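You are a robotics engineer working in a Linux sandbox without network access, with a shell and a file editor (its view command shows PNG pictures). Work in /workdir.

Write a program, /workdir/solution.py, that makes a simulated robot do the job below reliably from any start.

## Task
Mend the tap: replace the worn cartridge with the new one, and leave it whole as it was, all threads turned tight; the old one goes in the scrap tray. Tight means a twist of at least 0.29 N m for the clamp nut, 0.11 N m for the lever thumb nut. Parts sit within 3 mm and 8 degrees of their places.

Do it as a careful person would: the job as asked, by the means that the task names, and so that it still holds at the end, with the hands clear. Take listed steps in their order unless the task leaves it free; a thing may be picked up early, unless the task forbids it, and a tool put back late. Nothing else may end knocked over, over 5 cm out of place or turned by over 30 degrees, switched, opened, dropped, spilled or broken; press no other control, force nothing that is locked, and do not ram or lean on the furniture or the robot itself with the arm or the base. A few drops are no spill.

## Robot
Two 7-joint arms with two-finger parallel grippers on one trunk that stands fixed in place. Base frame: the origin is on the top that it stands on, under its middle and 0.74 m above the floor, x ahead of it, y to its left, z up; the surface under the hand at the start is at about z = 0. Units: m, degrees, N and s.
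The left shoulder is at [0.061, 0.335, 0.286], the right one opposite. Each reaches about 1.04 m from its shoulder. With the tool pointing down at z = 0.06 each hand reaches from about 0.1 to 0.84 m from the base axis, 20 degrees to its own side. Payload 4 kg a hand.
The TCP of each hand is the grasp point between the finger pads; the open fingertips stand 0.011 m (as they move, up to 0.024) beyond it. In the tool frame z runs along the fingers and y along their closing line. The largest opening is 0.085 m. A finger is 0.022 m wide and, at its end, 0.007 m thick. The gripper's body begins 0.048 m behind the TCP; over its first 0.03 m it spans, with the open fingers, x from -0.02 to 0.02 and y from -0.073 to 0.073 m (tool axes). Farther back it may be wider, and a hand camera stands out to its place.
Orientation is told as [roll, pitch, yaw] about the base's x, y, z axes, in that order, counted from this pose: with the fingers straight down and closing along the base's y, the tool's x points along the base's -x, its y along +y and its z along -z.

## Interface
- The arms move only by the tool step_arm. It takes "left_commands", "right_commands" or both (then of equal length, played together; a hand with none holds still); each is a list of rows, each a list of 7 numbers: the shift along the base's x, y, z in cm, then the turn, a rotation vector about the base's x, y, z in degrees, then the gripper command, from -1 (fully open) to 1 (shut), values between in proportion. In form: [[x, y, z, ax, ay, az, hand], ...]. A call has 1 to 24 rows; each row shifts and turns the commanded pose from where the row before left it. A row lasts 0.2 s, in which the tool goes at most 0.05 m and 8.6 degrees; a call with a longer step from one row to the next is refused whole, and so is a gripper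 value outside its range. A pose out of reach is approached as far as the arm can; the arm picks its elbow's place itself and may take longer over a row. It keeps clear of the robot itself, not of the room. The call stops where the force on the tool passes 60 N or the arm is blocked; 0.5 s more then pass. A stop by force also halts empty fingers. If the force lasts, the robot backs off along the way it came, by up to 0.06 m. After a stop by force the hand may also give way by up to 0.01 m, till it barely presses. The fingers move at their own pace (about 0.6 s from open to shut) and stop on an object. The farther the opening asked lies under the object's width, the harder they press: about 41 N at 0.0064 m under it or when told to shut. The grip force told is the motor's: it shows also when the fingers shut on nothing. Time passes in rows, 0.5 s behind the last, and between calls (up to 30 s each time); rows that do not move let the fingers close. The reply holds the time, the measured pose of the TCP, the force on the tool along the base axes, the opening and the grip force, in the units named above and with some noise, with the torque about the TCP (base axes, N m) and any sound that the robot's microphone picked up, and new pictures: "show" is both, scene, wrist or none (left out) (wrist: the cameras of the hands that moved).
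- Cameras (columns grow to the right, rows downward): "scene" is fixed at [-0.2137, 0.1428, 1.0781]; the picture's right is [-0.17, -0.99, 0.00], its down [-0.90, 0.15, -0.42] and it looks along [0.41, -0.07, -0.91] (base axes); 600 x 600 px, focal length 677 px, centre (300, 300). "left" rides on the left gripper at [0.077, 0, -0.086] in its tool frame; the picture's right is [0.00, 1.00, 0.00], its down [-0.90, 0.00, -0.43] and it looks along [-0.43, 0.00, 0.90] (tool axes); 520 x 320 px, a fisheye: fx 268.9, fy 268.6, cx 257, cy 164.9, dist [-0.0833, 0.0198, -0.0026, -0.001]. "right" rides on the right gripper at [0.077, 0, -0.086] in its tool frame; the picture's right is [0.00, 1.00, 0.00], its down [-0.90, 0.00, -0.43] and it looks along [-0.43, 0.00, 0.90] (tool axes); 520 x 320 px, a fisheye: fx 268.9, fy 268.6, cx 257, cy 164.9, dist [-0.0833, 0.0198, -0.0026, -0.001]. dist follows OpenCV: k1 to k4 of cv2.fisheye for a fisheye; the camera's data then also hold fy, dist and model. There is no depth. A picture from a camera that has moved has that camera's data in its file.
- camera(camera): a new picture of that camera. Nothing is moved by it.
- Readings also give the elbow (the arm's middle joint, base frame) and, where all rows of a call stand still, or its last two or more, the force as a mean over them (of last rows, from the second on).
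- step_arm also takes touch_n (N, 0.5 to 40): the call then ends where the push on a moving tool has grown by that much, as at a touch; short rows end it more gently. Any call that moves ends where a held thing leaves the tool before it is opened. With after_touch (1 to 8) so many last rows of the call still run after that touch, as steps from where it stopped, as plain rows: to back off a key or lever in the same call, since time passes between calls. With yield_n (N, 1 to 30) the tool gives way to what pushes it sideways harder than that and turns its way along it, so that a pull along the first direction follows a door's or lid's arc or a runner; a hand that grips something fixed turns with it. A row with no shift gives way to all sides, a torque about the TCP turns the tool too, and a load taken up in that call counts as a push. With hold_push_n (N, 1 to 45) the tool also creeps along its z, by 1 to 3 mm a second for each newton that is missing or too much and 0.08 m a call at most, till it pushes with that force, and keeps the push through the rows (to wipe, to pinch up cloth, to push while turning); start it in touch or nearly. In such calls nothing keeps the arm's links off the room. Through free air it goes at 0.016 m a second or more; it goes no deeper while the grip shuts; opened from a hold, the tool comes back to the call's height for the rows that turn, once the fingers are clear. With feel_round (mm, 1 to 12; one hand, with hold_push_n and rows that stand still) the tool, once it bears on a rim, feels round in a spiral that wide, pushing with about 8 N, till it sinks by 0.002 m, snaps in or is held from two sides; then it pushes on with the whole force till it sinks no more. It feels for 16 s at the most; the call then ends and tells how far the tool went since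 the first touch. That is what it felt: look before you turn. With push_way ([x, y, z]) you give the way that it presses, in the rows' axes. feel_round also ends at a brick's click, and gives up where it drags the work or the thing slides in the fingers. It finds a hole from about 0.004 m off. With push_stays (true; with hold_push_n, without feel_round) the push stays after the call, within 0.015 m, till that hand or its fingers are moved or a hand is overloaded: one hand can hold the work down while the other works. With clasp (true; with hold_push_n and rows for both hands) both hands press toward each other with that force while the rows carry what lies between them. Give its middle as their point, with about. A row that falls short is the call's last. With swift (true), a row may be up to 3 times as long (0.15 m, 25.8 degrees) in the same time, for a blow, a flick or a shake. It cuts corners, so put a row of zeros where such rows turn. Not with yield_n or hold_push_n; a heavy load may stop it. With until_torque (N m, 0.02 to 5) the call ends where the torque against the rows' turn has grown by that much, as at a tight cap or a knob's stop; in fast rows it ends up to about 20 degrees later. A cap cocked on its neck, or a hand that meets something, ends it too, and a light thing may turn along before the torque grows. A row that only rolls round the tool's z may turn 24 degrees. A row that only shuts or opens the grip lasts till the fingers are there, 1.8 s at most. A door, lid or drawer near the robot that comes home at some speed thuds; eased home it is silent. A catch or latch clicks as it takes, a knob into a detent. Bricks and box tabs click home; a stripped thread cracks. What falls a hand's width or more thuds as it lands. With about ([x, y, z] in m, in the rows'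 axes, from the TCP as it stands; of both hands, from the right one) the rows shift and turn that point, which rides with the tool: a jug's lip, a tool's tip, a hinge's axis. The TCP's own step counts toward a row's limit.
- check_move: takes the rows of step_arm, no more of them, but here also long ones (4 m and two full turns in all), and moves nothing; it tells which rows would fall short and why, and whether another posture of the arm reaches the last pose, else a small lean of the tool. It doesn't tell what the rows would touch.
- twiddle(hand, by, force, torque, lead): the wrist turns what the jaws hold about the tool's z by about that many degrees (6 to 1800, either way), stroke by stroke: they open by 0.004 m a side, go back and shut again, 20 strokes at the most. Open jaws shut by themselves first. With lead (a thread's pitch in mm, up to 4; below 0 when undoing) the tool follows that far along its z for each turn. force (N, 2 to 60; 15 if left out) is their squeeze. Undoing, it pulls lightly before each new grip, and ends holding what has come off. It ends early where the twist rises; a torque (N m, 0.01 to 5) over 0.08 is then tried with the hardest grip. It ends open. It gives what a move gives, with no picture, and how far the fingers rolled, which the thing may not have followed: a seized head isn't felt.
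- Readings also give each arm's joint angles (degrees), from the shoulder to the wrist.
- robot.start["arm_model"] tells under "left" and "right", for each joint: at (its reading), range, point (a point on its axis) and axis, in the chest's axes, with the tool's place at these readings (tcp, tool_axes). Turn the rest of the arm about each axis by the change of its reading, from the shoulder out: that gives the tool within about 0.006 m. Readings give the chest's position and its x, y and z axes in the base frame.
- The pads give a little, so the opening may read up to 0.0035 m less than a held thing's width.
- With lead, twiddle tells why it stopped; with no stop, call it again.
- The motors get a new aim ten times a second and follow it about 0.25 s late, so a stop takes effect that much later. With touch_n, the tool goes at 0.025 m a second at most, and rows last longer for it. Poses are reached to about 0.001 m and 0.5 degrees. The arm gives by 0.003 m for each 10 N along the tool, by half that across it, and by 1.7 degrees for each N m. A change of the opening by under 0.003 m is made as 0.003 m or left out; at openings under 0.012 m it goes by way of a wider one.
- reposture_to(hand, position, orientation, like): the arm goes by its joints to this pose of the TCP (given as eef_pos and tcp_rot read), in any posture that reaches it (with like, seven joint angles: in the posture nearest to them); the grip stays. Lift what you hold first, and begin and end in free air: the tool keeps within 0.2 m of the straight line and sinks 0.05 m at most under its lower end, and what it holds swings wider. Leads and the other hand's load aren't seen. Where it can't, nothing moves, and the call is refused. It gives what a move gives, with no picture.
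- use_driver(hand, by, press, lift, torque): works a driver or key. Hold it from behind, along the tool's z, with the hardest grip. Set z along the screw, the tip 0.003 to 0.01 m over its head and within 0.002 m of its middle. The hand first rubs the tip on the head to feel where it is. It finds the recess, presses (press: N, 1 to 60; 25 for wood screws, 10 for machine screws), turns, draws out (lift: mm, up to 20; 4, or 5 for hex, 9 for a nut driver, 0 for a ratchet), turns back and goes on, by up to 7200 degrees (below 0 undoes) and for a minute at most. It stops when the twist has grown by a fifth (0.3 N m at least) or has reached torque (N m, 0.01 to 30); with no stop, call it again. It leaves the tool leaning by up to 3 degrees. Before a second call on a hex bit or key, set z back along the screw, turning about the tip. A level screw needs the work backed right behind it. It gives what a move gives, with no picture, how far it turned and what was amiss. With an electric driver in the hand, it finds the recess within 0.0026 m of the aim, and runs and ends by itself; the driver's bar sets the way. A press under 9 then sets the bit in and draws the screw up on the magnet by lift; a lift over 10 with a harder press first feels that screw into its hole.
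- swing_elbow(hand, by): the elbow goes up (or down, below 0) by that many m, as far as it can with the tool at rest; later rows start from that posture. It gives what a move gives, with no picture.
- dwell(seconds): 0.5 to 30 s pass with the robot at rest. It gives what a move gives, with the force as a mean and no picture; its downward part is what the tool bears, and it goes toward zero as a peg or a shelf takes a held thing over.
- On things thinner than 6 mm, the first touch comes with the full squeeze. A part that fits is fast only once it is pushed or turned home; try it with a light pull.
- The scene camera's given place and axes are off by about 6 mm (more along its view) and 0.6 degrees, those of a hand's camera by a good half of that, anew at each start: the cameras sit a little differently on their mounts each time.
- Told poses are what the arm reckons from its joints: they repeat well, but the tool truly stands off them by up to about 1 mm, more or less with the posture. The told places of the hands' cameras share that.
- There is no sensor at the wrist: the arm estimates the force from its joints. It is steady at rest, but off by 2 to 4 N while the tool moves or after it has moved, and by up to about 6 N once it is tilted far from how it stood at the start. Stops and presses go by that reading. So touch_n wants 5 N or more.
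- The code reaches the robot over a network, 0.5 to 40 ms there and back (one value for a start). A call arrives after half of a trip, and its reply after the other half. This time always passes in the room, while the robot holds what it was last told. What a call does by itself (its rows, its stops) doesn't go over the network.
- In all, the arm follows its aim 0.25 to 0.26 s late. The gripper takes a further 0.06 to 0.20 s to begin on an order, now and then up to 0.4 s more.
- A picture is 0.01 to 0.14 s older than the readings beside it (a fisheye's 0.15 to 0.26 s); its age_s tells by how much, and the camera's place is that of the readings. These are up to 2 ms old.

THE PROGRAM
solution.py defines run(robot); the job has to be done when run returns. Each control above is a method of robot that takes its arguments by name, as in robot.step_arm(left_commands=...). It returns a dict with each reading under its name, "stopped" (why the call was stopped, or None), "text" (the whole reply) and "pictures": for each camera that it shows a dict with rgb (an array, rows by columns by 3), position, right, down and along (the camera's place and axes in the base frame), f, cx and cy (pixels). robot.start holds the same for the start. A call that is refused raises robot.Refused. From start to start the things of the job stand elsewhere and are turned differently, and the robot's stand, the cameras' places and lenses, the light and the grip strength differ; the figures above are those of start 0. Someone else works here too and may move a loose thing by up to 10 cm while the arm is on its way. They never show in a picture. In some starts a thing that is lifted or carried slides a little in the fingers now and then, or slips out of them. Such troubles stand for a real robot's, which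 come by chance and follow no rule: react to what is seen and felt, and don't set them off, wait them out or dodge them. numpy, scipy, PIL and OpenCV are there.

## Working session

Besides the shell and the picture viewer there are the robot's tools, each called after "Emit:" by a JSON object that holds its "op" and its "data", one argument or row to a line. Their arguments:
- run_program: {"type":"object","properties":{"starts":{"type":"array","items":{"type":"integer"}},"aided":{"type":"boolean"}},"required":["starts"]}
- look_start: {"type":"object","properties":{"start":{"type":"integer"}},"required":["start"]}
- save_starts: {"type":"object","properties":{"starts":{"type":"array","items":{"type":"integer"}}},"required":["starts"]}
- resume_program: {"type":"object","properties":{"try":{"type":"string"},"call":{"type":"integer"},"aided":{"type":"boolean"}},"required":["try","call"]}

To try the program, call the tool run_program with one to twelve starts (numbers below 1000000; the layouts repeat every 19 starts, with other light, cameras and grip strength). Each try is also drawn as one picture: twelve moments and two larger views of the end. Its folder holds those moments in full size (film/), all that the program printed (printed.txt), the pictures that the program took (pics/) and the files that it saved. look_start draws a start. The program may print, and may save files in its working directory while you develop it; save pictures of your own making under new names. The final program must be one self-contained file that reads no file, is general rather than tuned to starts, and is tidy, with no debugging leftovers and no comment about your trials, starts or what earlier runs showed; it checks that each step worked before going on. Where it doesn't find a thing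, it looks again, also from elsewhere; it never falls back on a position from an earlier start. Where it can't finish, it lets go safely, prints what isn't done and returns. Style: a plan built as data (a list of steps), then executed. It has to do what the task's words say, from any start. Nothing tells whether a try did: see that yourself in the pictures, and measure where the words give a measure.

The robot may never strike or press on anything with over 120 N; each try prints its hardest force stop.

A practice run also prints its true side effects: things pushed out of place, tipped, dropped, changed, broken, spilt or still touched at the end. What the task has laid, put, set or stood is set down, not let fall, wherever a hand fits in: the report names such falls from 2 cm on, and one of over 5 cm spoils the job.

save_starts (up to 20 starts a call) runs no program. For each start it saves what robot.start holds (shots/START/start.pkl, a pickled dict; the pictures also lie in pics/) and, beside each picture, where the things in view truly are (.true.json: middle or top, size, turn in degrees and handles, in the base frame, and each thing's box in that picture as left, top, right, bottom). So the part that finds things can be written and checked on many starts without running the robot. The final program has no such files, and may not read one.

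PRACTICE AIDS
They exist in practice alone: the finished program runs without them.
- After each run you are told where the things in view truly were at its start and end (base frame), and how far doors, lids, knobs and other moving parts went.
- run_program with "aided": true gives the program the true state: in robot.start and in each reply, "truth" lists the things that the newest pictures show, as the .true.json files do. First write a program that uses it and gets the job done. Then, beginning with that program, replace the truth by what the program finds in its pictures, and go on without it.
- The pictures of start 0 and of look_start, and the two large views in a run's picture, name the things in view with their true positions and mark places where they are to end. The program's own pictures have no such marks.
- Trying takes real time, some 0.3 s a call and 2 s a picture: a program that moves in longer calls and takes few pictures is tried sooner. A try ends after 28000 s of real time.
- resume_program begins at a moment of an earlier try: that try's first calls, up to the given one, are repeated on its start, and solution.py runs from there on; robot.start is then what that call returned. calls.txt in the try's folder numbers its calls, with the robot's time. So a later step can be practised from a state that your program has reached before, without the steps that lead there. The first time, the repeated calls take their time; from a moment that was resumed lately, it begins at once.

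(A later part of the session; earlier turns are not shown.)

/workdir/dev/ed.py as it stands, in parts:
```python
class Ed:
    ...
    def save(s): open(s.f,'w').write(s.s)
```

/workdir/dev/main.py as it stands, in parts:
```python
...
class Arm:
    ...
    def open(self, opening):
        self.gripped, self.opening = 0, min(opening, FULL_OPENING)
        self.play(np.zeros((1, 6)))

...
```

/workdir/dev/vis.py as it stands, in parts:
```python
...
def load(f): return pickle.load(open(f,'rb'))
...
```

Emit:
{"op": "run_program", "data": {
  "starts": [100,101,102,103,104,105,106,107,108,109,110,111],
  "aided": true
}}

```text
start 100: the program ran to its end; ended at 782 s after 1144 calls; force stops 0; side effects: wr tap nut is still touched; picture: runs/033_start100/film.png
truly, at the start (base frame, m): new cartridge middle [0.219, 0.17, 0.044], turned 166.0 degrees; tap lever middle [0.295, 0.23, 0.163], turned -90.0 degrees; tap dome middle [0.325, 0.23, 0.131], turned -90.0 degrees; lever cap middle [0.325, 0.23, 0.181], turned -90.0 degrees; scrap tray top [0.331, -0.015, 0.004], turned 78.0 degrees; leaflet middle [0.561, 0.286, 0.133], turned -80.0 degrees; scrap tray middle [0.331, -0.015, 0.018], turned 78.0 degrees
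truly, at the end (base frame, m): new cartridge middle [0.325, 0.23, 0.139], turned 90.0 degrees; heat stop ring middle [-0.053, 0.278, 0.005], turned 179.0 degrees; tap lever middle [0.18, -0.04, 0.009], turned -1.0 degrees; clamp nut middle [0.325, 0.23, 0.134], turned -43.0 degrees; tap dome middle [0.489, -0.07, 0.019], turned -135.0 degrees; lever thumb nut middle [0.367, 0.133, 0.006], turned 35.0 degrees; lever cap middle [0.162, 0.074, 0.009], turned -87.0 degrees; worn cartridge middle [0.332, -0.014, 0.048], turned -100.0 degrees; scrap tray top [0.331, -0.015, 0.004], turned 78.0 degrees; leaflet middle [0.561, 0.286, 0.133], turned -80.0 degrees; scrap tray middle [0.331, -0.015, 0.018], turned 78.0 degrees
Stopped: there is no room to put the clamp nut down.
Not done: fit the clamp nut; fit the stop ring; fit the dome; fit the lever; straighten the lever; fit the thumb nut; fit the cap; take the hand away.
The hand could not be cleared: there is no room to put the clamp nut down.
t 751 calls 1144 elbow -0.51 11 setbacks

start 101: the program ran to its end; ended at 980 s after 396 calls; force stops 0; side effects: wr cartridge old was dropped, not set down; picture: runs/033_start101/film.png
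truly, at the start (base frame, m): new cartridge middle [0.109, 0.124, 0.044], turned -61.0 degrees; tap lever middle [0.195, 0.23, 0.163], turned -90.0 degrees; tap dome middle [0.225, 0.23, 0.131], turned -90.0 degrees; lever cap middle [0.225, 0.23, 0.181], turned -90.0 degrees; scrap tray top [0.308, -0.084, 0.004], turned -125.0 degrees; leaflet middle [0.48, 0.265, 0.133], turned -86.0 degrees; scrap tray middle [0.308, -0.084, 0.018], turned -125.0 degrees
truly, at the end (base frame, m): new cartridge middle [0.109, 0.124, 0.044], turned -61.0 degrees; heat stop ring middle [0.5, -0.09, 0.005], turned -126.0 degrees; tap lever middle [0.149, -0.039, 0.009], turned -1.0 degrees; clamp nut middle [0.44, -0.201, 0.008], turned -89.0 degrees; tap dome middle [0.617, 0.041, 0.027], turned 30.0 degrees; lever thumb nut middle [0.29, 0.091, 0.006], turned -15.0 degrees; lever cap middle [0.21, 0.06, 0.009], turned -90.0 degrees; worn cartridge middle [0.22, 0.6, 0.018], turned -122.0 degrees; scrap tray top [0.308, -0.084, 0.004], turned -125.0 degrees; leaflet middle [0.48, 0.266, 0.133], turned -86.0 degrees; scrap tray middle [0.308, -0.084, 0.018], turned -125.0 degrees
Stopped: the fingers did not close on the part.
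Not done: put the worn cartridge in the scrap tray; fit the new cartridge; fit the clamp nut; fit the stop ring; fit the dome; fit the lever; straighten the lever; fit the thumb nut; fit the cap; take the hand away.
t 980 calls 396 elbow -0.35 9 setbacks

start 102: the program ran to its end; ended at 2054 s after 1217 calls; force stops 0; side effects: none; picture: runs/033_start102/film.png
truly, at the start (base frame, m): new cartridge middle [0.281, 0.367, 0.044], turned -147.0 degrees; tap lever middle [0.245, 0.23, 0.163], turned -90.0 degrees; tap dome middle [0.275, 0.23, 0.131], turned -90.0 degrees; lever cap middle [0.275, 0.23, 0.181], turned -90.0 degrees; scrap tray top [0.267, -0.066, 0.004], turned -9.0 degrees; leaflet middle [0.56, 0.299, 0.133], turned -90.0 degrees; scrap tray middle [0.267, -0.066, 0.018], turned -9.0 degrees
truly, at the end (base frame, m): new cartridge middle [0.275, 0.23, 0.139], turned 91.0 degrees; tap lever middle [0.245, 0.23, 0.163], turned -89.0 degrees; tap dome middle [0.275, 0.23, 0.131], turned 82.0 degrees; lever cap middle [0.275, 0.23, 0.181], turned -90.0 degrees; worn cartridge middle [0.27, -0.067, 0.048], turned -99.0 degrees; scrap tray top [0.266, -0.067, 0.004], turned -9.0 degrees; scrap tray middle [0.266, -0.067, 0.018], turned -9.0 degrees
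The tap is mended and the worn cartridge is in the scrap tray.
t 2054 calls 1217 elbow -0.57 8 setbacks

start 103: the program ran to its end; ended at 1015 s after 628 calls; force stops 0; side effects: none; picture: runs/033_start103/film.png
truly, at the start (base frame, m): new cartridge middle [0.345, -0.052, 0.044], turned 24.0 degrees; tap lever middle [0.295, 0.08, 0.163], turned -90.0 degrees; tap dome middle [0.325, 0.08, 0.131], turned -90.0 degrees; lever cap middle [0.325, 0.08, 0.181], turned -90.0 degrees; scrap tray top [0.335, -0.269, 0.004], turned -70.0 degrees; leaflet middle [0.592, 0.194, 0.133], turned -91.0 degrees; scrap tray middle [0.335, -0.269, 0.018], turned -70.0 degrees
truly, at the end (base frame, m): new cartridge middle [0.325, 0.081, 0.139], turned 92.0 degrees; tap lever middle [0.295, 0.08, 0.163], turned -89.0 degrees; tap dome middle [0.325, 0.08, 0.131], turned 18.0 degrees; lever thumb nut middle [0.325, 0.08, 0.177], turned 3.0 degrees; lever cap middle [0.459, 0.215, 0.019], turned -177.0 degrees; worn cartridge middle [0.33, -0.27, 0.048], turned -78.0 degrees; scrap tray top [0.335, -0.269, 0.004], turned -70.0 degrees; scrap tray middle [0.335, -0.269, 0.018], turned -70.0 degrees; leaflet middle [0.592, 0.194, 0.133], turned -91.0 degrees
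Stopped: the cap is out of reach.
Not done: fit the cap; take the hand away.
t 1015 calls 628 elbow -0.38 10 setbacks

start 104: the program ran to its end; ended at 862 s after 369 calls; force stops 0; side effects: wr cartridge old was dropped, not set down; picture: runs/033_start104/film.png
truly, at the start (base frame, m): new cartridge middle [0.141, 0.085, 0.044], turned 65.0 degrees; tap lever middle [0.145, 0.23, 0.163], turned -90.0 degrees; tap dome middle [0.175, 0.23, 0.131], turned -90.0 degrees; lever cap middle [0.175, 0.23, 0.181], turned -90.0 degrees; scrap tray top [0.195, -0.069, 0.004], turned 141.0 degrees; leaflet middle [0.432, 0.245, 0.133], turned -86.0 degrees; scrap tray middle [0.195, -0.069, 0.018], turned 141.0 degrees
truly, at the end (base frame, m): new cartridge middle [0.141, 0.085, 0.044], turned 65.0 degrees; heat stop ring middle [0.349, -0.19, 0.005], turned -90.0 degrees; tap lever middle [0.094, 0.237, 0.009], turned 179.0 degrees; clamp nut middle [0.481, -0.16, 0.008], turned -44.0 degrees; tap dome middle [0.379, -0.11, 0.019], turned -135.0 degrees; lever thumb nut middle [0.24, 0.17, 0.006], turned -142.0 degrees; lever cap middle [0.258, 0.075, 0.009], turned -80.0 degrees; worn cartridge middle [0.1, -0.003, 0.018], turned -26.0 degrees; scrap tray top [0.197, -0.089, 0.004], turned 140.0 degrees; scrap tray middle [0.197, -0.089, 0.018], turned 140.0 degrees; leaflet middle [0.432, 0.245, 0.133], turned -86.0 degrees
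Stopped: the worn cartridge is out of reach.
Not done: put the worn cartridge in the scrap tray; fit the new cartridge; fit the clamp nut; fit the stop ring; fit the dome; fit the lever; straighten the lever; fit the thumb nut; fit the cap; take the hand away.
t 862 calls 369 elbow -0.33 10 setbacks

start 105: the program ran to its end; ended at 636 s after 318 calls; force stops 0; side effects: none; picture: runs/033_start105/film.png
truly, at the start (base frame, m): new cartridge middle [0.194, 0.137, 0.044], turned -50.0 degrees; tap lever middle [0.295, 0.23, 0.163], turned -90.0 degrees; tap dome middle [0.325, 0.23, 0.131], turned -90.0 degrees; lever cap middle [0.325, 0.23, 0.181], turned -90.0 degrees; scrap tray top [0.196, -0.109, 0.004], turned -120.0 degrees; leaflet middle [0.605, 0.162, 0.133], turned -92.0 degrees
truly, at the end (base frame, m): new cartridge middle [0.129, 0.155, 0.044], turned -131.0 degrees; heat stop ring middle [0.339, 0.16, 0.01], turned -92.0 degrees; tap lever middle [0.23, 0.081, 0.016], turned 141.0 degrees; clamp nut middle [0.325, 0.23, 0.127], turned -90.0 degrees; tap dome middle [0.481, 0.12, 0.019], turned -60.0 degrees; lever thumb nut middle [0.283, -0.032, 0.006], turned -123.0 degrees; lever cap middle [0.332, 0.06, 0.009], turned -135.0 degrees; worn cartridge middle [0.325, 0.23, 0.139], turned -90.0 degrees; scrap tray top [0.194, -0.113, 0.004], turned -120.0 degrees; leaflet middle [0.605, 0.162, 0.133], turned -92.0 degrees; scrap tray middle [0.194, -0.113, 0.018], turned -120.0 degrees
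Stopped: the fingers did not close on the part.
Not done: take off the stop ring; take off the clamp nut; put the worn cartridge in the scrap tray; fit the new cartridge; fit the clamp nut; fit the stop ring; fit the dome; fit the lever; straighten the lever; fit the thumb nut; fit the cap; take the hand away.
t 636 calls 318 elbow -0.33 11 setbacks

start 106: the program ran to its end; ended at 349 s after 202 calls; force stops 0; side effects: none; picture: runs/033_start106/film.png
truly, at the start (base frame, m): new cartridge middle [0.374, -0.005, 0.044], turned 131.0 degrees; tap lever middle [0.295, 0.13, 0.163], turned -90.0 degrees; tap dome middle [0.325, 0.13, 0.131], turned -90.0 degrees; lever cap middle [0.325, 0.13, 0.181], turned -90.0 degrees; scrap tray top [0.205, -0.092, 0.004], turned 46.0 degrees; scrap tray middle [0.205, -0.092, 0.018], turned 46.0 degrees; leaflet middle [0.587, 0.241, 0.133], turned -95.0 degrees
truly, at the end (base frame, m): 
Stopped: the fingers did not close on the part.
Not done: take off the stop ring; take off the clamp nut; put the worn cartridge in the scrap tray; fit the new cartridge; fit the clamp nut; fit the stop ring; fit the dome; fit the lever; straighten the lever; fit the thumb nut; fit the cap; take the hand away.
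t 349 calls 202 elbow -0.35 11 setbacks

start 107: the program ran to its end; ended at 543 s after 1120 calls; force stops 0; side effects: wr tap nut is still touched; picture: runs/033_start107/film.png
truly, at the start (base frame, m): new cartridge middle [0.28, 0.033, 0.044], turned 16.0 degrees; tap lever middle [0.245, 0.18, 0.163], turned -90.0 degrees; tap dome middle [0.275, 0.18, 0.131], turned -90.0 degrees; lever cap middle [0.275, 0.18, 0.181], turned -90.0 degrees; scrap tray top [0.282, -0.142, 0.004], turned -87.0 degrees; leaflet middle [0.524, 0.102, 0.133], turned -93.0 degrees; scrap tray middle [0.282, -0.142, 0.018], turned -87.0 degrees
truly, at the end (base frame, m): new cartridge middle [0.275, 0.18, 0.139], turned -92.0 degrees; heat stop ring middle [0.18, 0.24, 0.005], turned -90.0 degrees; tap lever middle [0.129, 0.087, 0.009], turned -45.0 degrees; clamp nut middle [0.275, 0.18, 0.131], turned 51.0 degrees; tap dome middle [0.151, -0.041, 0.019], turned -90.0 degrees; lever thumb nut middle [0.221, -0.02, 0.006], turned -32.0 degrees; lever cap middle [0.161, 0.04, 0.009], turned -90.0 degrees; worn cartridge middle [0.283, -0.139, 0.048], turned -79.0 degrees; scrap tray top [0.282, -0.142, 0.004], turned -87.0 degrees; leaflet middle [0.524, 0.102, 0.133], turned -93.0 degrees; scrap tray middle [0.282, -0.142, 0.018], turned -87.0 degrees
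Stopped: there is no room to put the clamp nut down.
Not done: fit the clamp nut; fit the stop ring; fit the dome; fit the lever; straighten the lever; fit the thumb nut; fit the cap; take the hand away.
The hand could not be cleared: there is no room to put the clamp nut down.
t 538 calls 1120 elbow -0.33 10 setbacks

start 108: the program ran to its end; ended at 829 s after 502 calls; force stops 0; side effects: wr tap dome on the floor; picture: runs/033_start108/film.png
truly, at the start (base frame, m): new cartridge middle [0.249, 0.056, 0.044], turned 171.0 degrees; tap lever middle [0.245, 0.23, 0.163], turned -90.0 degrees; tap dome middle [0.275, 0.23, 0.131], turned -90.0 degrees; lever cap middle [0.275, 0.23, 0.181], turned -90.0 degrees; scrap tray top [0.168, -0.097, 0.004], turned -86.0 degrees; leaflet middle [0.496, 0.186, 0.133], turned -93.0 degrees; scrap tray middle [0.168, -0.097, 0.018], turned -86.0 degrees
truly, at the end (base frame, m): 
Stopped: the fingers did not close on the part.
Not done: fit the dome; fit the lever; straighten the lever; fit the thumb nut; fit the cap; take the hand away.
t 829 calls 502 elbow -0.35 9 setbacks

start 109: the program ran to its end; ended at 992 s after 522 calls; force stops 0; side effects: none; picture: runs/033_start109/film.png
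truly, at the start (base frame, m): new cartridge middle [0.244, -0.057, 0.044], turned -70.0 degrees; tap lever middle [0.295, 0.18, 0.163], turned -90.0 degrees; tap dome middle [0.325, 0.18, 0.131], turned -90.0 degrees; lever cap middle [0.325, 0.18, 0.181], turned -90.0 degrees; scrap tray top [0.435, -0.159, 0.004], turned -108.0 degrees; leaflet middle [0.587, 0.263, 0.133], turned -93.0 degrees; scrap tray middle [0.435, -0.159, 0.018], turned -108.0 degrees
truly, at the end (base frame, m): new cartridge middle [0.325, 0.18, 0.139], turned -89.0 degrees; tap lever middle [0.294, 0.18, 0.162], turned -89.0 degrees; tap dome middle [0.325, 0.18, 0.131], turned -97.0 degrees; lever thumb nut middle [0.111, 0.303, 0.01], turned 116.0 degrees; lever cap middle [0.15, 0.098, 0.009], turned -90.0 degrees; worn cartridge middle [0.434, -0.155, 0.048], turned -95.0 degrees; scrap tray top [0.435, -0.159, 0.004], turned -108.0 degrees; leaflet middle [0.587, 0.263, 0.133], turned -93.0 degrees
Stopped: the thumb nut is out of reach.
Not done: fit the thumb nut; fit the cap; take the hand away.
t 992 calls 522 elbow -0.34 10 setbacks

start 110: the program ran to its end; ended at 1414 s after 876 calls; force stops 0; side effects: none; picture: runs/033_start110/film.png
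truly, at the start (base frame, m): new cartridge middle [0.174, -0.082, 0.044], turned -130.0 degrees; tap lever middle [0.195, 0.08, 0.163], turned -90.0 degrees; tap dome middle [0.225, 0.08, 0.131], turned -90.0 degrees; lever cap middle [0.225, 0.08, 0.181], turned -90.0 degrees; scrap tray top [0.271, -0.239, 0.004], turned -76.0 degrees; leaflet middle [0.505, 0.034, 0.133], turned -92.0 degrees; scrap tray middle [0.271, -0.239, 0.018], turned -76.0 degrees
truly, at the end (base frame, m): new cartridge middle [0.225, 0.081, 0.139], turned -89.0 degrees; tap lever middle [0.195, 0.08, 0.162], turned -90.0 degrees; tap dome middle [0.225, 0.08, 0.131], turned -90.0 degrees; lever thumb nut middle [0.078, 0.278, 0.01], turned -133.0 degrees; lever cap middle [0.299, -0.07, 0.009], turned -90.0 degrees; worn cartridge middle [0.28, -0.211, 0.048], turned -93.0 degrees; scrap tray top [0.271, -0.239, 0.004], turned -76.0 degrees; leaflet middle [0.5, 0.04, 0.133], turned -94.0 degrees
Stopped: the thumb nut is out of reach.
Not done: fit the thumb nut; fit the cap; take the hand away.
t 1414 calls 876 elbow -0.71 11 setbacks

start 111: the program ran to its end; ended at 356 s after 200 calls; force stops 0; side effects: none; picture: runs/033_start111/film.png
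truly, at the start (base frame, m): new cartridge middle [0.278, 0.033, 0.044], turned -134.0 degrees; tap lever middle [0.245, 0.18, 0.163], turned -90.0 degrees; tap dome middle [0.275, 0.18, 0.131], turned -90.0 degrees; lever cap middle [0.275, 0.18, 0.181], turned -90.0 degrees; scrap tray top [0.272, -0.113, 0.004], turned -105.0 degrees; leaflet middle [0.559, 0.122, 0.133], turned -92.0 degrees; scrap tray middle [0.272, -0.113, 0.018], turned -105.0 degrees
truly, at the end (base frame, m): new cartridge middle [0.278, 0.033, 0.044], turned -134.0 degrees; tap lever middle [0.19, -0.009, 0.009], turned 97.0 degrees; tap dome middle [0.275, 0.18, 0.133], turned -102.0 degrees; lever thumb nut middle [0.37, 0.07, 0.006], turned -29.0 degrees; lever cap middle [0.16, 0.041, 0.009], turned -90.0 degrees; worn cartridge middle [0.275, 0.18, 0.139], turned -90.0 degrees; scrap tray top [0.271, -0.118, 0.004], turned -102.0 degrees; leaflet middle [0.559, 0.122, 0.133], turned -92.0 degrees; scrap tray middle [0.271, -0.118, 0.018], turned -102.0 degrees
Stopped: the fingers did not close on the part.
Not done: take off the stop ring; take off the clamp nut; put the worn cartridge in the scrap tray; fit the new cartridge; fit the clamp nut; fit the stop ring; fit the dome; fit the lever; straighten the lever; fit the thumb nut; fit the cap; take the hand away.
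t 356 calls 200 elbow -0.33 10 setbacks
```

```bash
cd /workdir; python dev/sum.py 'runs/033_*'
```

```text
== 033_start100 Stopped: there is no room to put the clamp nut down. | Not done: fit the clamp nut; fit th
   off thumb nut : DROP105 Lup.85/180 Xinv.91/180
   fit new cartridge : Lup.63/0 Xup.70/0 DROP253 Lside.46/90e12 Xside.69/90e7 tumb Lup.66/0 Xup.75/0
   fit clamp nut : Lup.89/0 DROP351 Lup.83/180 Xinv.89/180 tumb Lup.88/0 Xup.90/0 [arm was stopped (out of reach)] [there is no room to put clamp nut ] [there is no room to put clamp nut ] [there is no room to put clamp nut ] [there is no room to put clamp nut ] [there is no room to put clamp nut ] [there is no room to put clamp nut ] [there is no room to put clamp nut ]
== 033_start101 Stopped: the fingers did not close on the part. | Not done: put the worn cartridge in the 
   off dome : DROP147 Lside.46/90e379 Lside.56/90e454 Lside.54/90e79
   put worn cartridge : DROP247
== 033_start102 The tap is mended and the worn cartridge is in the scrap tray. | t 2054 calls 1217 elbow -
   off dome : DROP131 Lside.64/180e255 Xside.57/180e239
   off stop ring : DROP147 park park
   fit dome : Linv.64/180 Xinv.75/180 tumb Lup.78/0 Xup.78/0 DROP499 Linv.56/0e229 Xinv.74/0e228 tumb Lup.78/0 Xup.77/0
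   fit lever : Lup.84/0 DROP627 Lside.52/90e30 Xside.47/90e31 topp Linv.77/180 Xinv.85/180 tumb topp Lside.61/90e32 Xside.57/90e30 topp Linv.68/180 Xinv.80/180 tumb [part slipped in fingers] [part slipped in fingers] Linv.77/180 Xinv.86/180 tumb [part slipped in fingers] Linv.86/180 Xinv.79/180 tumb topp Lside.62/90e31 Xside.57/90e27 topp Linv.72/180 Xinv.81/180 tumb topp Lside.60/90e30 Xside.60/90e28 topp Lup.73/0 Xup.79/0
   fit thumb nut : Lup.85/0 DROP1044 Lside.79/90 Xside.85/90 tumb Lup.82/0 Xup.89/0
== 033_start103 Stopped: the cap is out of reach. | Not done: fit the cap; take the hand away. | t 1015 ca
   off cap : park DROP22 Lside.46/90e128 Xside.51/90e122
   fit dome : Lup.72/0 Lup.72/0 Xup.70/0 DROP393 Linv.72/0e46 Xinv.68/0e47 tumb Lup.74/0 Xup.74/0
   fit cap : Lside.79/90 [cap is out of reach] Lside.57/90e10 [cap is out of reach] Lside.58/90e11 [cap is out of reach] Lside.56/90e11 [cap is out of reach] Lside.55/90e10 [cap is out of reach] Lside.59/90e10 [cap is out of reach] Lside.61/90e10 [cap is out of reach] Lside.59/90e11 [cap is out of reach]
== 033_start104 Stopped: the worn cartridge is out of reach. | Not done: put the worn cartridge in the scr
   off thumb nut : DROP105 Lup.76/0 Xup.91/0
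   off lever : DROP123 Lside.50/0e281 Lup.51/0e107 Linv.65/0
   put worn cartridge : DROP242 Lside.66/90e8 Xside.66/90e7 Lside.51/90 Xside.67/90e6 [worn cartridge is out of reach] Lside.49/90 Xside.67/90e7 Lside.52/90 Xside.66/90e7 [worn cartridge is out of reach] Lside.50/90 Xside.67/90e7 Lside.52/90 Xside.67/90e7 [worn cartridge is out of reach] Lside.51/90 Xside.67/90e7 Lside.50/90 Xside.67/90e7 [worn cartridge is out of reach] Lside.50/90 Xside.66/90e7 Lside.50/90 Xside.66/90e6 [worn cartridge is
== 033_start105 Stopped: the fingers did not close on the part. | Not done: take off the stop ring; take o
   off thumb nut : park DROP106 Lside.72/90 Xside.82/90
   off lever : DROP125 Lside.47/90e140 Lside.52/90e31 Xside.57/90e27
   off dome : park DROP150 Lside.61/180e178 Xside.55/180e151
   off stop ring : DROP169
== 033_start106 Stopped: the fingers did not close on the part. | Not done: take off the stop ring; take o
   off thumb nut : park DROP106 Lup.82/0e234 Xinv.89/0e234
   off lever : DROP125 Lup.84/0e254 Xup.86/0
   off dome : DROP141 Lside.52/0e370
   off stop ring : [fingers did not close on part] [fingers did not close on part] [fingers did not close on part] [fingers did not close on part] [fingers did not close on part] [fingers did not close on part] [fingers did not close on part] [fingers did not close on part]
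== 033_start107 Stopped: there is no room to put the clamp nut down. | Not done: fit the clamp nut; fit th
   off clamp nut : DROP205 Lup.85/0
   fit clamp nut : Lup.86/0 park Lup.86/0 Xup.91/0 [arm was stopped (out of reach)] [there is no room to put clamp nut ] [there is no room to put clamp nut ] [there is no room to put clamp nut ] [there is no room to put clamp nut ] [there is no room to put clamp nut ] [there is no room to put clamp nut ] [there is no room to put clamp nut ] [there is no room to put clamp nut ]
== 033_start108 Stopped: the fingers did not close on the part. | Not done: fit the dome; fit the lever; s
   off lever : DROP118 Lup.76/0 Xup.81/0
   fit dome : Lup.78/0 DROP377 Lside.50/0e348 Xside.51/0e357 [fingers did not close on part] Lside.52/0e348 Xside.68/0e363 [dome is out of reach] Lside.58/0e325 Xside.48/0e352 [fingers did not close on part] Lside.52/0e346 Xside.69/0e363 [dome is out of reach] Lside.56/0e325 Xside.48/0e353 [fingers did not close on part] Lside.53/0e348 Xside.68/0e363 [dome is out of reach] Lside.56/0e324 Xside.48/0e352 [fingers did not close on pa
== 033_start109 Stopped: the thumb nut is out of reach. | Not done: fit the thumb nut; fit the cap; take t
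   off lever : [part slipped in fingers] Lside.46/0e390 Lup.72/0 Xup.81/0
   fit lever : Lup.71/0 DROP427 Lup.59/0 Xup.71/0
   fit thumb nut : Lup.86/0 [part slipped in fingers] Lside.50/90 [thumb nut is out of reach] Lside.59/90 [thumb nut is out of reach] Lside.58/90 [thumb nut is out of reach] Lside.54/90 [thumb nut is out of reach] Lside.52/90 [thumb nut is out of reach] Lside.49/90 [thumb nut is out of reach] Lside.58/90 [thumb nut is out of reach]
== 033_start110 Stopped: the thumb nut is out of reach. | Not done: fit the thumb nut; fit the cap; take t
   off thumb nut : park DROP107 Lup.82/0 Xup.87/0
   off stop ring : DROP153 Lup.77/? Xup.82/?
   fit clamp nut : Lup.87/? DROP291 Lup.63/176 park Lup.82/176e219 Xinv.86/176e221 tumb Lup.86/176e192 Xup.90/176e190
   fit thumb nut : Lup.83/0 DROP581 Lside.57/0e195 Lside.47/88e334 Lup.53/88e114 Lside.45/88e96 [fingers did not close on part] Lside.54/91e112 Lside.52/91e56 Lup.59/91e112 Lside.46/91e321 [fingers did not close on part] Lside.54/90e348 Lside.47/90e572 Lup.53/90e348 Lside.49/90e8 [thumb nut is out of reach] Lside.56/90e348 Lside.48/90e572 Lup.56/90e348 Lside.53/90e8 [thumb nut is out of reach] Lside.54/90e349 Lside.47/90e572 Lup.58/90e
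== 033_start111 Stopped: the fingers did not close on the part. | Not done: take off the stop ring; take o
   off lever : DROP118 Linv.82/180 Xinv.83/180
   off dome : DROP134 Lside.52/0e87 Lside.50/0e61 Xside.46/0e59
   off stop ring : [fingers did not close on part] [fingers did not close on part] [fingers did not close on part] [fingers did not close on part] [fingers did not close on part] [fingers did not close on part] [fingers did not close on part] [fingers did not close on part]
```

```bash
cd /workdir; for s in 100 107; do grep -B9 -m1 'SETBACK the arm was stopped' runs/033_start$s/log.txt | sed -E 's/ F .* o / o /' | cut -c1-250; done; awk '{for(i=1;i<=NF;i++) if($i=="ey" && $(i+1)<-0.52) print FILENAME,$1,$2,$5,$6,$7,$10,$11,$(i+1)}' runs/033_start1{02,10}/log.txt | awk 'NR%4==1' | head -12
```

```text
436 rest<insert<fit t733 p 325.6 229.4 249.9 r -0.4 0.1 -75.4 o 49.3 g42 q7 -119 ey 0.01 
437 insert<fit t734 p 325.3 231.4 249.6 r 0.3 -0.3 -74.9 o 49.3 g42 q7 -119 ey 0.01 
438 lower<insert<fit t739 p 325.0 231.2 201.7 r 0.2 -0.3 -74.9 o 49.3 g42 q7 -116 ey 0.02 
439 lower<insert<fit t744 p 325.3 231.3 153.7 r 0.3 -0.2 -74.9 o 49.3 g41 q7 -114 ey 0.03 
440 lower<insert<fit t746 p 325.0 231.6 150.6 r 0.3 -0.2 -74.9 o 48.6 g41 q7 -114 ey 0.03 ["stopped in row 5 (right hand): the force on the tool changed by as much as was asked; the commanded pose now lies on the row's line, as far along as t"]
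441 lower<insert<fit t747 p 324.8 231.2 149.7 r 0.2 -0.3 -74.9 o 48.6 g41 q7 -114 ey 0.03 ["stopped in row 3 (right hand): the force on the tool changed by as much as was asked; the commanded pose now lies on the row's line, as far along as t"]
442 screw_on<fit t750 p 325.0 230.8 149.3 r 0.3 -0.2 -145.6 o 48.6 g41 q7 -175 ey 0.08 ['right hand out of reach, approached as far as the arm can: row 6 (row 6: joint 7 at its end (1 is at the shoulder); short by 0.0 m and 15.0 degrees)']
443 screw_on<fit t750 p 324.9 230.9 149.7 r 0.3 -0.2 -145.6 o 48.6 g41 q7 -175 ey 0.08 ['right hand out of reach, approached as far as the arm can: row 1 (row 1: joint 7 at its end (1 is at the shoulder); short by 0.0 m and 15.0 degrees)']
444 screw_on<fit t751 p 324.9 230.9 149.7 r 0.3 -0.2 -145.6 o 48.6 g41 q7 -175 ey 0.08 ['right hand out of reach, approached as far as the arm can: row 1 (row 1: joint 7 at its end (1 is at the shoulder); short by 0.0 m and 15.0 degrees)']
   SETBACK the arm was stopped (out of reach)
312 rest<insert<fit t520 p 275.1 180.0 250.2 r 0.5 -0.1 -74.9 o 49.7 g48 q7 -112 ey -0.01 
313 insert<fit t521 p 274.9 179.3 249.7 r 0.0 0.0 -74.8 o 49.7 g48 q7 -111 ey -0.01 
314 lower<insert<fit t526 p 274.5 179.7 201.7 r -0.1 0.0 -74.8 o 49.7 g49 q7 -109 ey 0.00 
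315 lower<insert<fit t532 p 274.6 179.4 153.4 r -0.1 0.0 -74.9 o 49.7 g48 q7 -107 ey 0.01 
316 lower<insert<fit t533 p 275.0 179.5 148.4 r 0.0 0.0 -74.9 o 49.2 g48 q7 -106 ey 0.02 ["stopped in row 6 (right hand): the force on the tool changed by as much as was asked; the commanded pose now lies on the row's line, as far along as t"]
317 lower<insert<fit t534 p 275.0 179.5 148.4 r 0.0 0.0 -74.9 o 49.2 g49 q7 -106 ey 0.02 ["stopped in row 3 (right hand): the force on the tool changed by as much as was asked; the commanded pose now lies on the row's line, as far along as t"]
318 screw_on<fit t537 p 274.3 180.0 148.0 r -0.1 0.0 -156.0 o 49.2 g48 q7 -175 ey 0.08 ['right hand out of reach, approached as far as the arm can: row 6 (row 6: joint 7 at its end (1 is at the shoulder); short by 0.0 m and 6.0 degrees)']
319 screw_on<fit t537 p 274.3 179.9 148.0 r -0.2 0.1 -156.0 o 49.2 g48 q7 -175 ey 0.08 ['right hand out of reach, approached as far as the arm can: row 1 (row 1: joint 7 at its end (1 is at the shoulder); short by 0.001 m and 14.0 degrees)']
320 screw_on<fit t538 p 274.3 179.9 148.0 r -0.2 0.1 -156.1 o 49.2 g48 q7 -175 ey 0.08 ['right hand out of reach, approached as far as the arm can: row 1 (row 1: joint 7 at its end (1 is at the shoulder); short by 0.0 m and 14.0 degrees)']
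   SETBACK the arm was stopped (out of reach)
runs/033_start102/log.txt 691 glide<tumble<turn_over 436.7 -202.4 37.0 49.8 -105.5 -0.54
runs/033_start102/log.txt 814 glide<tumble<turn_over 436.7 -203.2 37.6 50.3 -105.3 -0.56
runs/033_start110/log.txt 300 glide<travel<pick 448.0 -206.4 250.1 47.9 -88.0 -0.58
runs/033_start110/log.txt 304 pick<fetch<fit 445.8 -207.6 45.0 47.9 -88.3 -0.63
runs/033_start110/log.txt 308 open<grip<pick 444.5 -207.5 25.5 47.9 -88.3 -0.63
runs/033_start110/log.txt 317 lower<set_down<park 408.6 -421.9 23.9 48.2 -135.1 -0.71
runs/033_start110/log.txt 773 hover<locate<fetch 263.3 -330.8 89.8 -0.2 -101.8 -0.58
runs/033_start110/log.txt 872 rest<shoot<look 264.7 -331.0 89.9 -0.2 -101.8 -0.58
```

```bash
cd /workdir; python - <<'E'
from PIL import Image
import glob
ims=[Image.open(sorted(glob.glob(f'runs/033_start{s}/film/*'))[-1]).convert('RGB') for s in (109,103)]
ims.append(Image.open('shots/14/pics/000_scene.png').convert('RGB'))
print([i.size for i in ims], sorted(glob.glob('runs/033_start109/film/*'))[-3:])
ims=[i.resize((int(i.width*520/i.height),520)) for i in ims]
o=Image.new('RGB',(sum(i.width for i in ims),520)); x=0
for i in ims: o.paste(i,(x,0)); x+=i.width
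o.save('dev/a.png')
E
```

```text
[(640, 400), (640, 400), (600, 600)] ['runs/033_start109/film/09_736s.png', 'runs/033_start109/film/10_860s.png', 'runs/033_start109/film/11_992s.png']
```

View /workdir/dev/a.png

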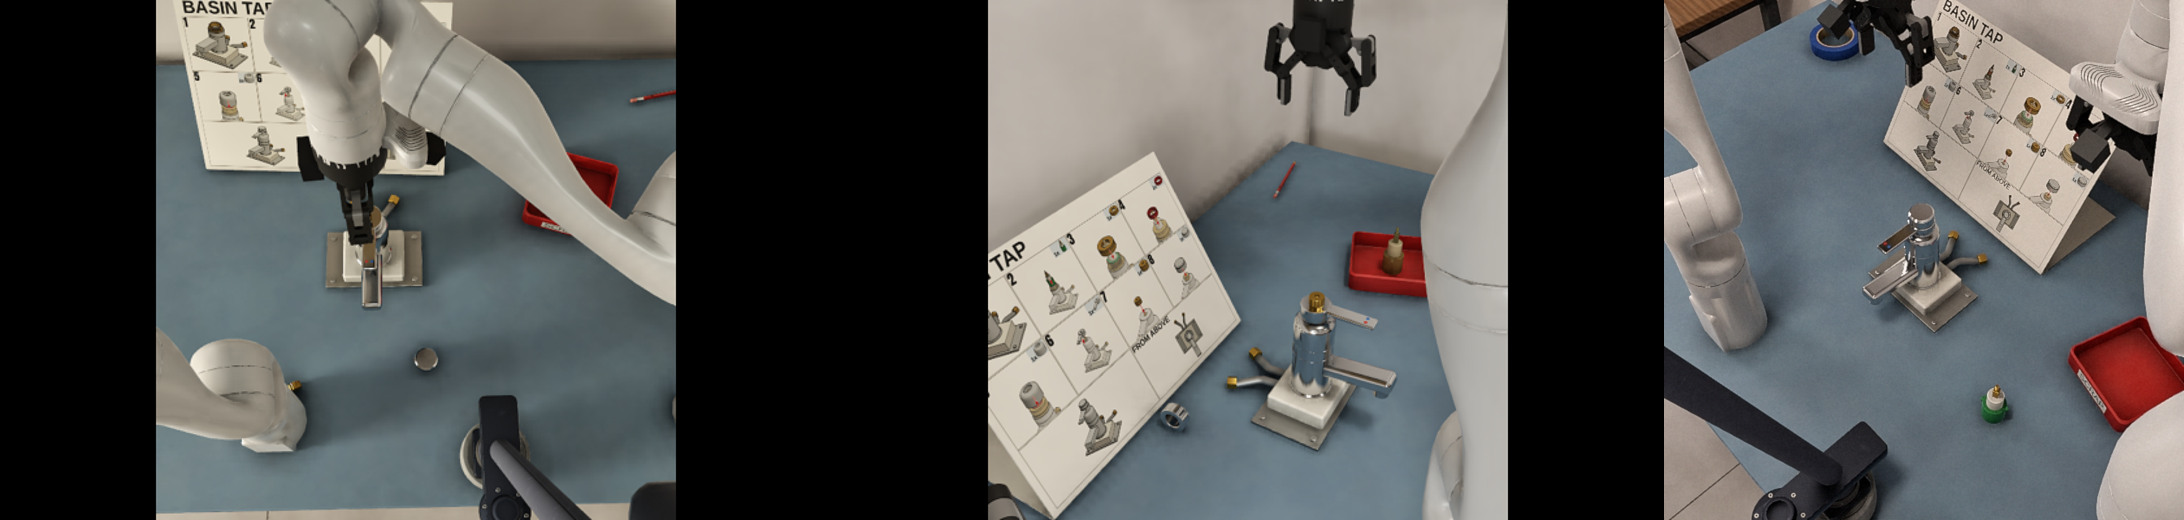

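```bash
cd /workdir; cat > dev/q7.py <<'E'
import sys,numpy as np
prev=0
for l in open(sys.argv[1]):
    w=l.split()
    if l[0].isdigit() and 'q7' in w and int(w[0])>2:
        i=w.index('p'); x,y,z=map(float,w[i+1:i+4]); r,le,ya=map(float,w[i+5:i+8]); q=float(w[w.index('q7')+1])
        d=(q-(ya-(np.degrees(np.arctan2(y+330,x-60))-180))+180)%360-180
        if abs(d-prev)>20: print(w[0],w[1][:30],round(x),round(y),round(z),'lean',round(le),'yaw',round(ya),'q7',q,'off',round(d),'ey',w[w.index('ey')+1]); prev=d
E
python dev/q7.py runs/033_start107/log.txt; echo; python dev/q7.py runs/033_start100/log.txt; python - <<'E'
import pickle,numpy as np
st=pickle.load(open('/workdir/shots/0/start.pkl','rb')); m=st['arm_model']['right']
print({k:(v if k!='joints' else None) for k,v in m.items()})
for j in m.get('joints',[]): print(j)
E
```

```text
39 swing_back<unscrew<lift_off 275 180 199 lean 0 yaw 95 q7 -118.0 off 34 ey 0.01
43 unscrew<lift_off<take_off 275 180 200 lean 0 yaw -75 q7 3.0 off -35 ey -0.13
47 swing_back<unscrew<lift_off 274 180 200 lean 0 yaw 95 q7 -118.0 off 35 ey 0.01
51 unscrew<lift_off<take_off 275 180 201 lean 0 yaw -74 q7 4.0 off -35 ey -0.13
55 swing_back<unscrew<lift_off 275 181 200 lean 0 yaw 95 q7 -118.0 off 34 ey 0.01
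59 unscrew<lift_off<take_off 274 180 201 lean 0 yaw -74 q7 4.0 off -34 ey -0.13
63 swing_back<unscrew<lift_off 274 179 200 lean 0 yaw 95 q7 -118.0 off 34 ey 0.01
67 unscrew<lift_off<take_off 275 180 202 lean 0 yaw -75 q7 4.0 off -34 ey -0.13
71 swing_back<unscrew<lift_off 274 180 201 lean 0 yaw 95 q7 -118.0 off 34 ey 0.01
75 unscrew<lift_off<take_off 275 180 202 lean 0 yaw -75 q7 4.0 off -34 ey -0.13
79 swing_back<unscrew<lift_off 274 180 200 lean 0 yaw 95 q7 -118.0 off 34 ey 0.00
83 unscrew<lift_off<take_off 275 180 202 lean 0 yaw -75 q7 4.0 off -34 ey -0.13
87 swing_back<unscrew<lift_off 274 180 202 lean 0 yaw 94 q7 -119.0 off 34 ey 0.01
91 unscrew<lift_off<take_off 275 180 203 lean 0 yaw -75 q7 4.0 off -34 ey -0.13
95 swing_back<unscrew<lift_off 274 180 202 lean 0 yaw 95 q7 -118.0 off 34 ey 0.00
99 unscrew<lift_off<take_off 275 180 203 lean 0 yaw -75 q7 4.0 off -34 ey -0.13
104 raise_elbow<glide<travel 274 180 250 lean 0 yaw -75 q7 28.0 off -10 ey -0.12
155 swing_back<unscrew<lift_off 275 180 144 lean 0 yaw 95 q7 -116.0 off 36 ey 0.02
159 unscrew<lift_off<take_off 274 180 144 lean 0 yaw -75 q7 0.0 off -38 ey -0.12
163 swing_back<unscrew<lift_off 275 180 144 lean 0 yaw 95 q7 -116.0 off 36 ey 0.02
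167 unscrew<lift_off<take_off 275 180 145 lean 0 yaw -75 q7 0.0 off -38 ey -0.12
171 swing_back<unscrew<lift_off 274 180 144 lean 0 yaw 95 q7 -116.0 off 36 ey 0.02
175 unscrew<lift_off<take_off 275 180 146 lean 0 yaw -75 q7 0.0 off -38 ey -0.12
179 swing_back<unscrew<lift_off 275 180 146 lean 0 yaw 95 q7 -116.0 off 36 ey 0.02
183 unscrew<lift_off<take_off 275 180 147 lean 0 yaw -75 q7 0.0 off -38 ey -0.12
187 swing_back<unscrew<lift_off 274 180 146 lean 0 yaw 95 q7 -116.0 off 36 ey 0.02
191 unscrew<lift_off<take_off 275 180 148 lean 0 yaw -75 q7 0.0 off -38 ey -0.12
195 swing_back<unscrew<lift_off 274 180 147 lean 0 yaw 95 q7 -116.0 off 36 ey 0.02
199 unscrew<lift_off<take_off 275 180 149 lean 0 yaw -75 q7 1.0 off -37 ey -0.12
204 raise_elbow<glide<travel 274 180 250 lean 0 yaw -75 q7 34.0 off -4 ey -0.11
269 glide<travel<sightings 344 77 250 lean 32 yaw -168 q7 -73.0 off -30 ey -0.19
270 glide<travel<sightings 380 25 250 lean 48 yaw 175 q7 -103.0 off -50 ey -0.14
274 pick<fetch<fit 382 26 74 lean 48 yaw 175 q7 -142.0 off -90 ey -0.00
283 rise<travel<set_down 381 25 249 lean 48 yaw 176 q7 -114.0 off -62 ey -0.16
284 glide<travel<set_down 340 24 249 lean 48 yaw -90 q7 -50.0 off -89 ey -0.17
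285 set_down<park<fetch 340 24 66 lean 48 yaw -90 q7 -17.0 off -56 ey -0.03
289 rise<park<fetch 340 25 248 lean 48 yaw -90 q7 -50.0 off -89 ey -0.17
291 glide<travel<sightings 340 30 249 lean 32 yaw -64 q7 -56.0 off -120 ey -0.13
293 glide<travel<sightings 341 39 248 lean 0 yaw -10 q7 -36.0 off -153 ey -0.10
297 hover<locate<fetch 318 -22 86 lean 0 yaw -107 q7 -100.0 off -123 ey 0.01
301 glide<travel<pick 340 40 250 lean 0 yaw -10 q7 -36.0 off -153 ey -0.10
318 screw_on<fit 274 180 148 lean 0 yaw -156 q7 -175.0 off -132 ey 0.08

39 swing_back<unscrew<lift_off 324 232 199 lean 0 yaw 95 q7 -127.0 off 23 ey 0.02
43 unscrew<lift_off<take_off 325 230 200 lean 0 yaw -75 q7 17.0 off -24 ey -0.08
47 swing_back<unscrew<lift_off 325 231 200 lean 0 yaw 95 q7 -126.0 off 24 ey 0.02
51 unscrew<lift_off<take_off 325 230 200 lean 0 yaw -75 q7 17.0 off -23 ey -0.08
55 swing_back<unscrew<lift_off 325 230 199 lean 0 yaw 95 q7 -126.0 off 24 ey 0.02
59 unscrew<lift_off<take_off 325 230 201 lean 0 yaw -75 q7 17.0 off -23 ey -0.08
63 swing_back<unscrew<lift_off 325 231 200 lean 0 yaw 95 q7 -125.0 off 25 ey 0.02
67 unscrew<lift_off<take_off 325 230 202 lean 0 yaw -75 q7 16.0 off -25 ey -0.08
71 swing_back<unscrew<lift_off 325 230 201 lean 0 yaw 95 q7 -125.0 off 25 ey 0.02
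75 unscrew<lift_off<take_off 325 230 202 lean 0 yaw -75 q7 16.0 off -25 ey -0.09
79 swing_back<unscrew<lift_off 326 231 201 lean 0 yaw 95 q7 -125.0 off 25 ey 0.03
83 unscrew<lift_off<take_off 325 230 202 lean 0 yaw -74 q7 16.0 off -25 ey -0.09
87 swing_back<unscrew<lift_off 325 230 201 lean 0 yaw 95 q7 -125.0 off 25 ey 0.03
91 unscrew<lift_off<take_off 325 230 203 lean 0 yaw -75 q7 16.0 off -24 ey -0.08
95 swing_back<unscrew<lift_off 324 231 202 lean 0 yaw 95 q7 -126.0 off 24 ey 0.02
99 unscrew<lift_off<take_off 326 231 203 lean 0 yaw -75 q7 18.0 off -22 ey -0.08
116 glide<travel<reach_for 325 231 250 lean 0 yaw -180 q7 -63.0 off 1 ey -0.05
159 swing_back<unscrew<lift_off 324 232 144 lean 0 yaw 95 q7 -124.0 off 26 ey 0.03
163 unscrew<lift_off<take_off 325 230 144 lean 0 yaw -75 q7 14.0 off -26 ey -0.08
167 swing_back<unscrew<lift_off 324 231 144 lean 0 yaw 95 q7 -119.0 off 31 ey 0.05
171 unscrew<lift_off<take_off 325 230 145 lean 0 yaw -75 q7 13.0 off -27 ey -0.08
175 swing_back<unscrew<lift_off 326 230 145 lean 0 yaw 95 q7 -120.0 off 30 ey 0.05
179 unscrew<lift_off<take_off 325 230 146 lean 0 yaw -74 q7 13.0 off -28 ey -0.08
183 swing_back<unscrew<lift_off 324 231 146 lean 0 yaw 95 q7 -119.0 off 31 ey 0.05
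187 unscrew<lift_off<take_off 325 230 146 lean 0 yaw -75 q7 13.0 off -27 ey -0.08
191 swing_back<unscrew<lift_off 325 230 146 lean 0 yaw 95 q7 -119.0 off 31 ey 0.05
195 unscrew<lift_off<take_off 325 230 148 lean 0 yaw -75 q7 13.0 off -27 ey -0.08
199 swing_back<unscrew<lift_off 325 232 148 lean 0 yaw 95 q7 -120.0 off 30 ey 0.05
203 unscrew<lift_off<take_off 325 230 148 lean 0 yaw -75 q7 13.0 off -27 ey -0.08
208 raise_elbow<glide<travel 325 230 250 lean 0 yaw -75 q7 34.0 off -6 ey -0.07
286 glide<tumble<turn_over 321 -170 34 lean 50 yaw 135 q7 -138.0 off -61 ey 0.02
291 glide<tumble<turn_over 328 -177 79 lean 14 yaw 135 q7 -98.0 off -24 ey -0.18
292 glide<tumble<turn_over 332 -181 79 lean -4 yaw 135 q7 -65.0 off 9 ey -0.27
294 glide<tumble<turn_over 338 -188 79 lean -40 yaw 135 q7 -33.0 off 39 ey -0.40
300 glide<travel<sightings 336 -185 250 lean -26 yaw 160 q7 -37.0 off 11 ey -0.35
311 pick<fetch<fit 330 -179 150 lean 0 yaw -151 q7 -16.0 off -16 ey -0.33
381 raise_elbow<glide<tumble 499 -193 29 lean 16 yaw -120 q7 61.0 off 18 ey -0.35
383 raise_elbow<glide<tumble 495 -197 28 lean 34 yaw -120 q7 -20.0 off -63 ey -0.38
384 glide<tumble<turn_over 494 -201 29 lean 50 yaw -120 q7 3.0 off -40 ey -0.43
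388 glide<tumble<turn_over 497 -196 51 lean 32 yaw -120 q7 -33.0 off -76 ey -0.37
389 glide<tumble<turn_over 499 -191 50 lean 14 yaw -120 q7 -83.0 off -125 ey -0.21
390 glide<tumble<turn_over 502 -187 51 lean -4 yaw -120 q7 -108.0 off -150 ey -0.11
399 glide<tumble<turn_over 499 -191 41 lean 14 yaw -120 q7 -77.0 off -120 ey -0.19
400 glide<tumble<turn_over 496 -197 40 lean 32 yaw -120 q7 -30.0 off -73 ey -0.30
401 glide<tumble<turn_over 492 -201 39 lean 50 yaw -120 q7 -3.0 off -47 ey -0.36
405 glide<tumble<turn_over 496 -198 47 lean 32 yaw -120 q7 -32.0 off -75 ey -0.29
406 glide<tumble<turn_over 498 -194 45 lean 14 yaw -120 q7 -75.0 off -118 ey -0.18
407 glide<tumble<turn_over 501 -190 41 lean -4 yaw -120 q7 -101.0 off -143 ey -0.08
409 glide<tumble<turn_over 505 -182 36 lean -40 yaw -120 q7 -126.0 off -168 ey -0.01
416 glide<travel<sightings 502 -188 251 lean -14 yaw -167 q7 -151.0 off -146 ey -0.09
421 hover<locate<fetch 436 -174 85 lean 0 yaw 168 q7 -154.0 off -119 ey 0.01
435 glide<travel<insert 326 230 250 lean 0 yaw -75 q7 -119.0 off -159 ey 0.01
{'at': [41.06, 15.35, -0.54, 61.9, 0.15, 102.72, 138.46], 'range': [[-175.0, 175.0], [-126.0, 126.0], [-175.0, 175.0], [2.0, 145.0], [-175.0, 175.0], [-117.0, 117.0], [-175.0, 175.0]], 'point': [[0.06, -0.33, -0.1283], [0.0635, -0.3341, 0.0], [0.1097, -0.3023, 0.2029], [0.1475, -0.2609, 0.4058], [0.2954, -0.1213, 0.4518], [0.3726, -0.0527, 0.4752], [0.3725, -0.0525, 0.3077]], 'axis': [[0.0, 0.0, 1.0], [-0.6568, 0.754, 0.0], [-0.1996, -0.1739, -0.9643], [-0.6636, 0.7481, 0.0025], [-0.73, -0.6469, -0.2207], [-0.6632, 0.7484, 0.0], [-0.0004, -0.0003, 1.0]], 'slides': [False, False, False, False, False, False, False], 'tcp': [0.3726, -0.0525, 0.1657], 'tool_axes': [[-1.0, -0.0002, -0.0004], [-0.0002, 1.0, 0.0003], [0.0004, 0.0003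, -1.0]]}
```

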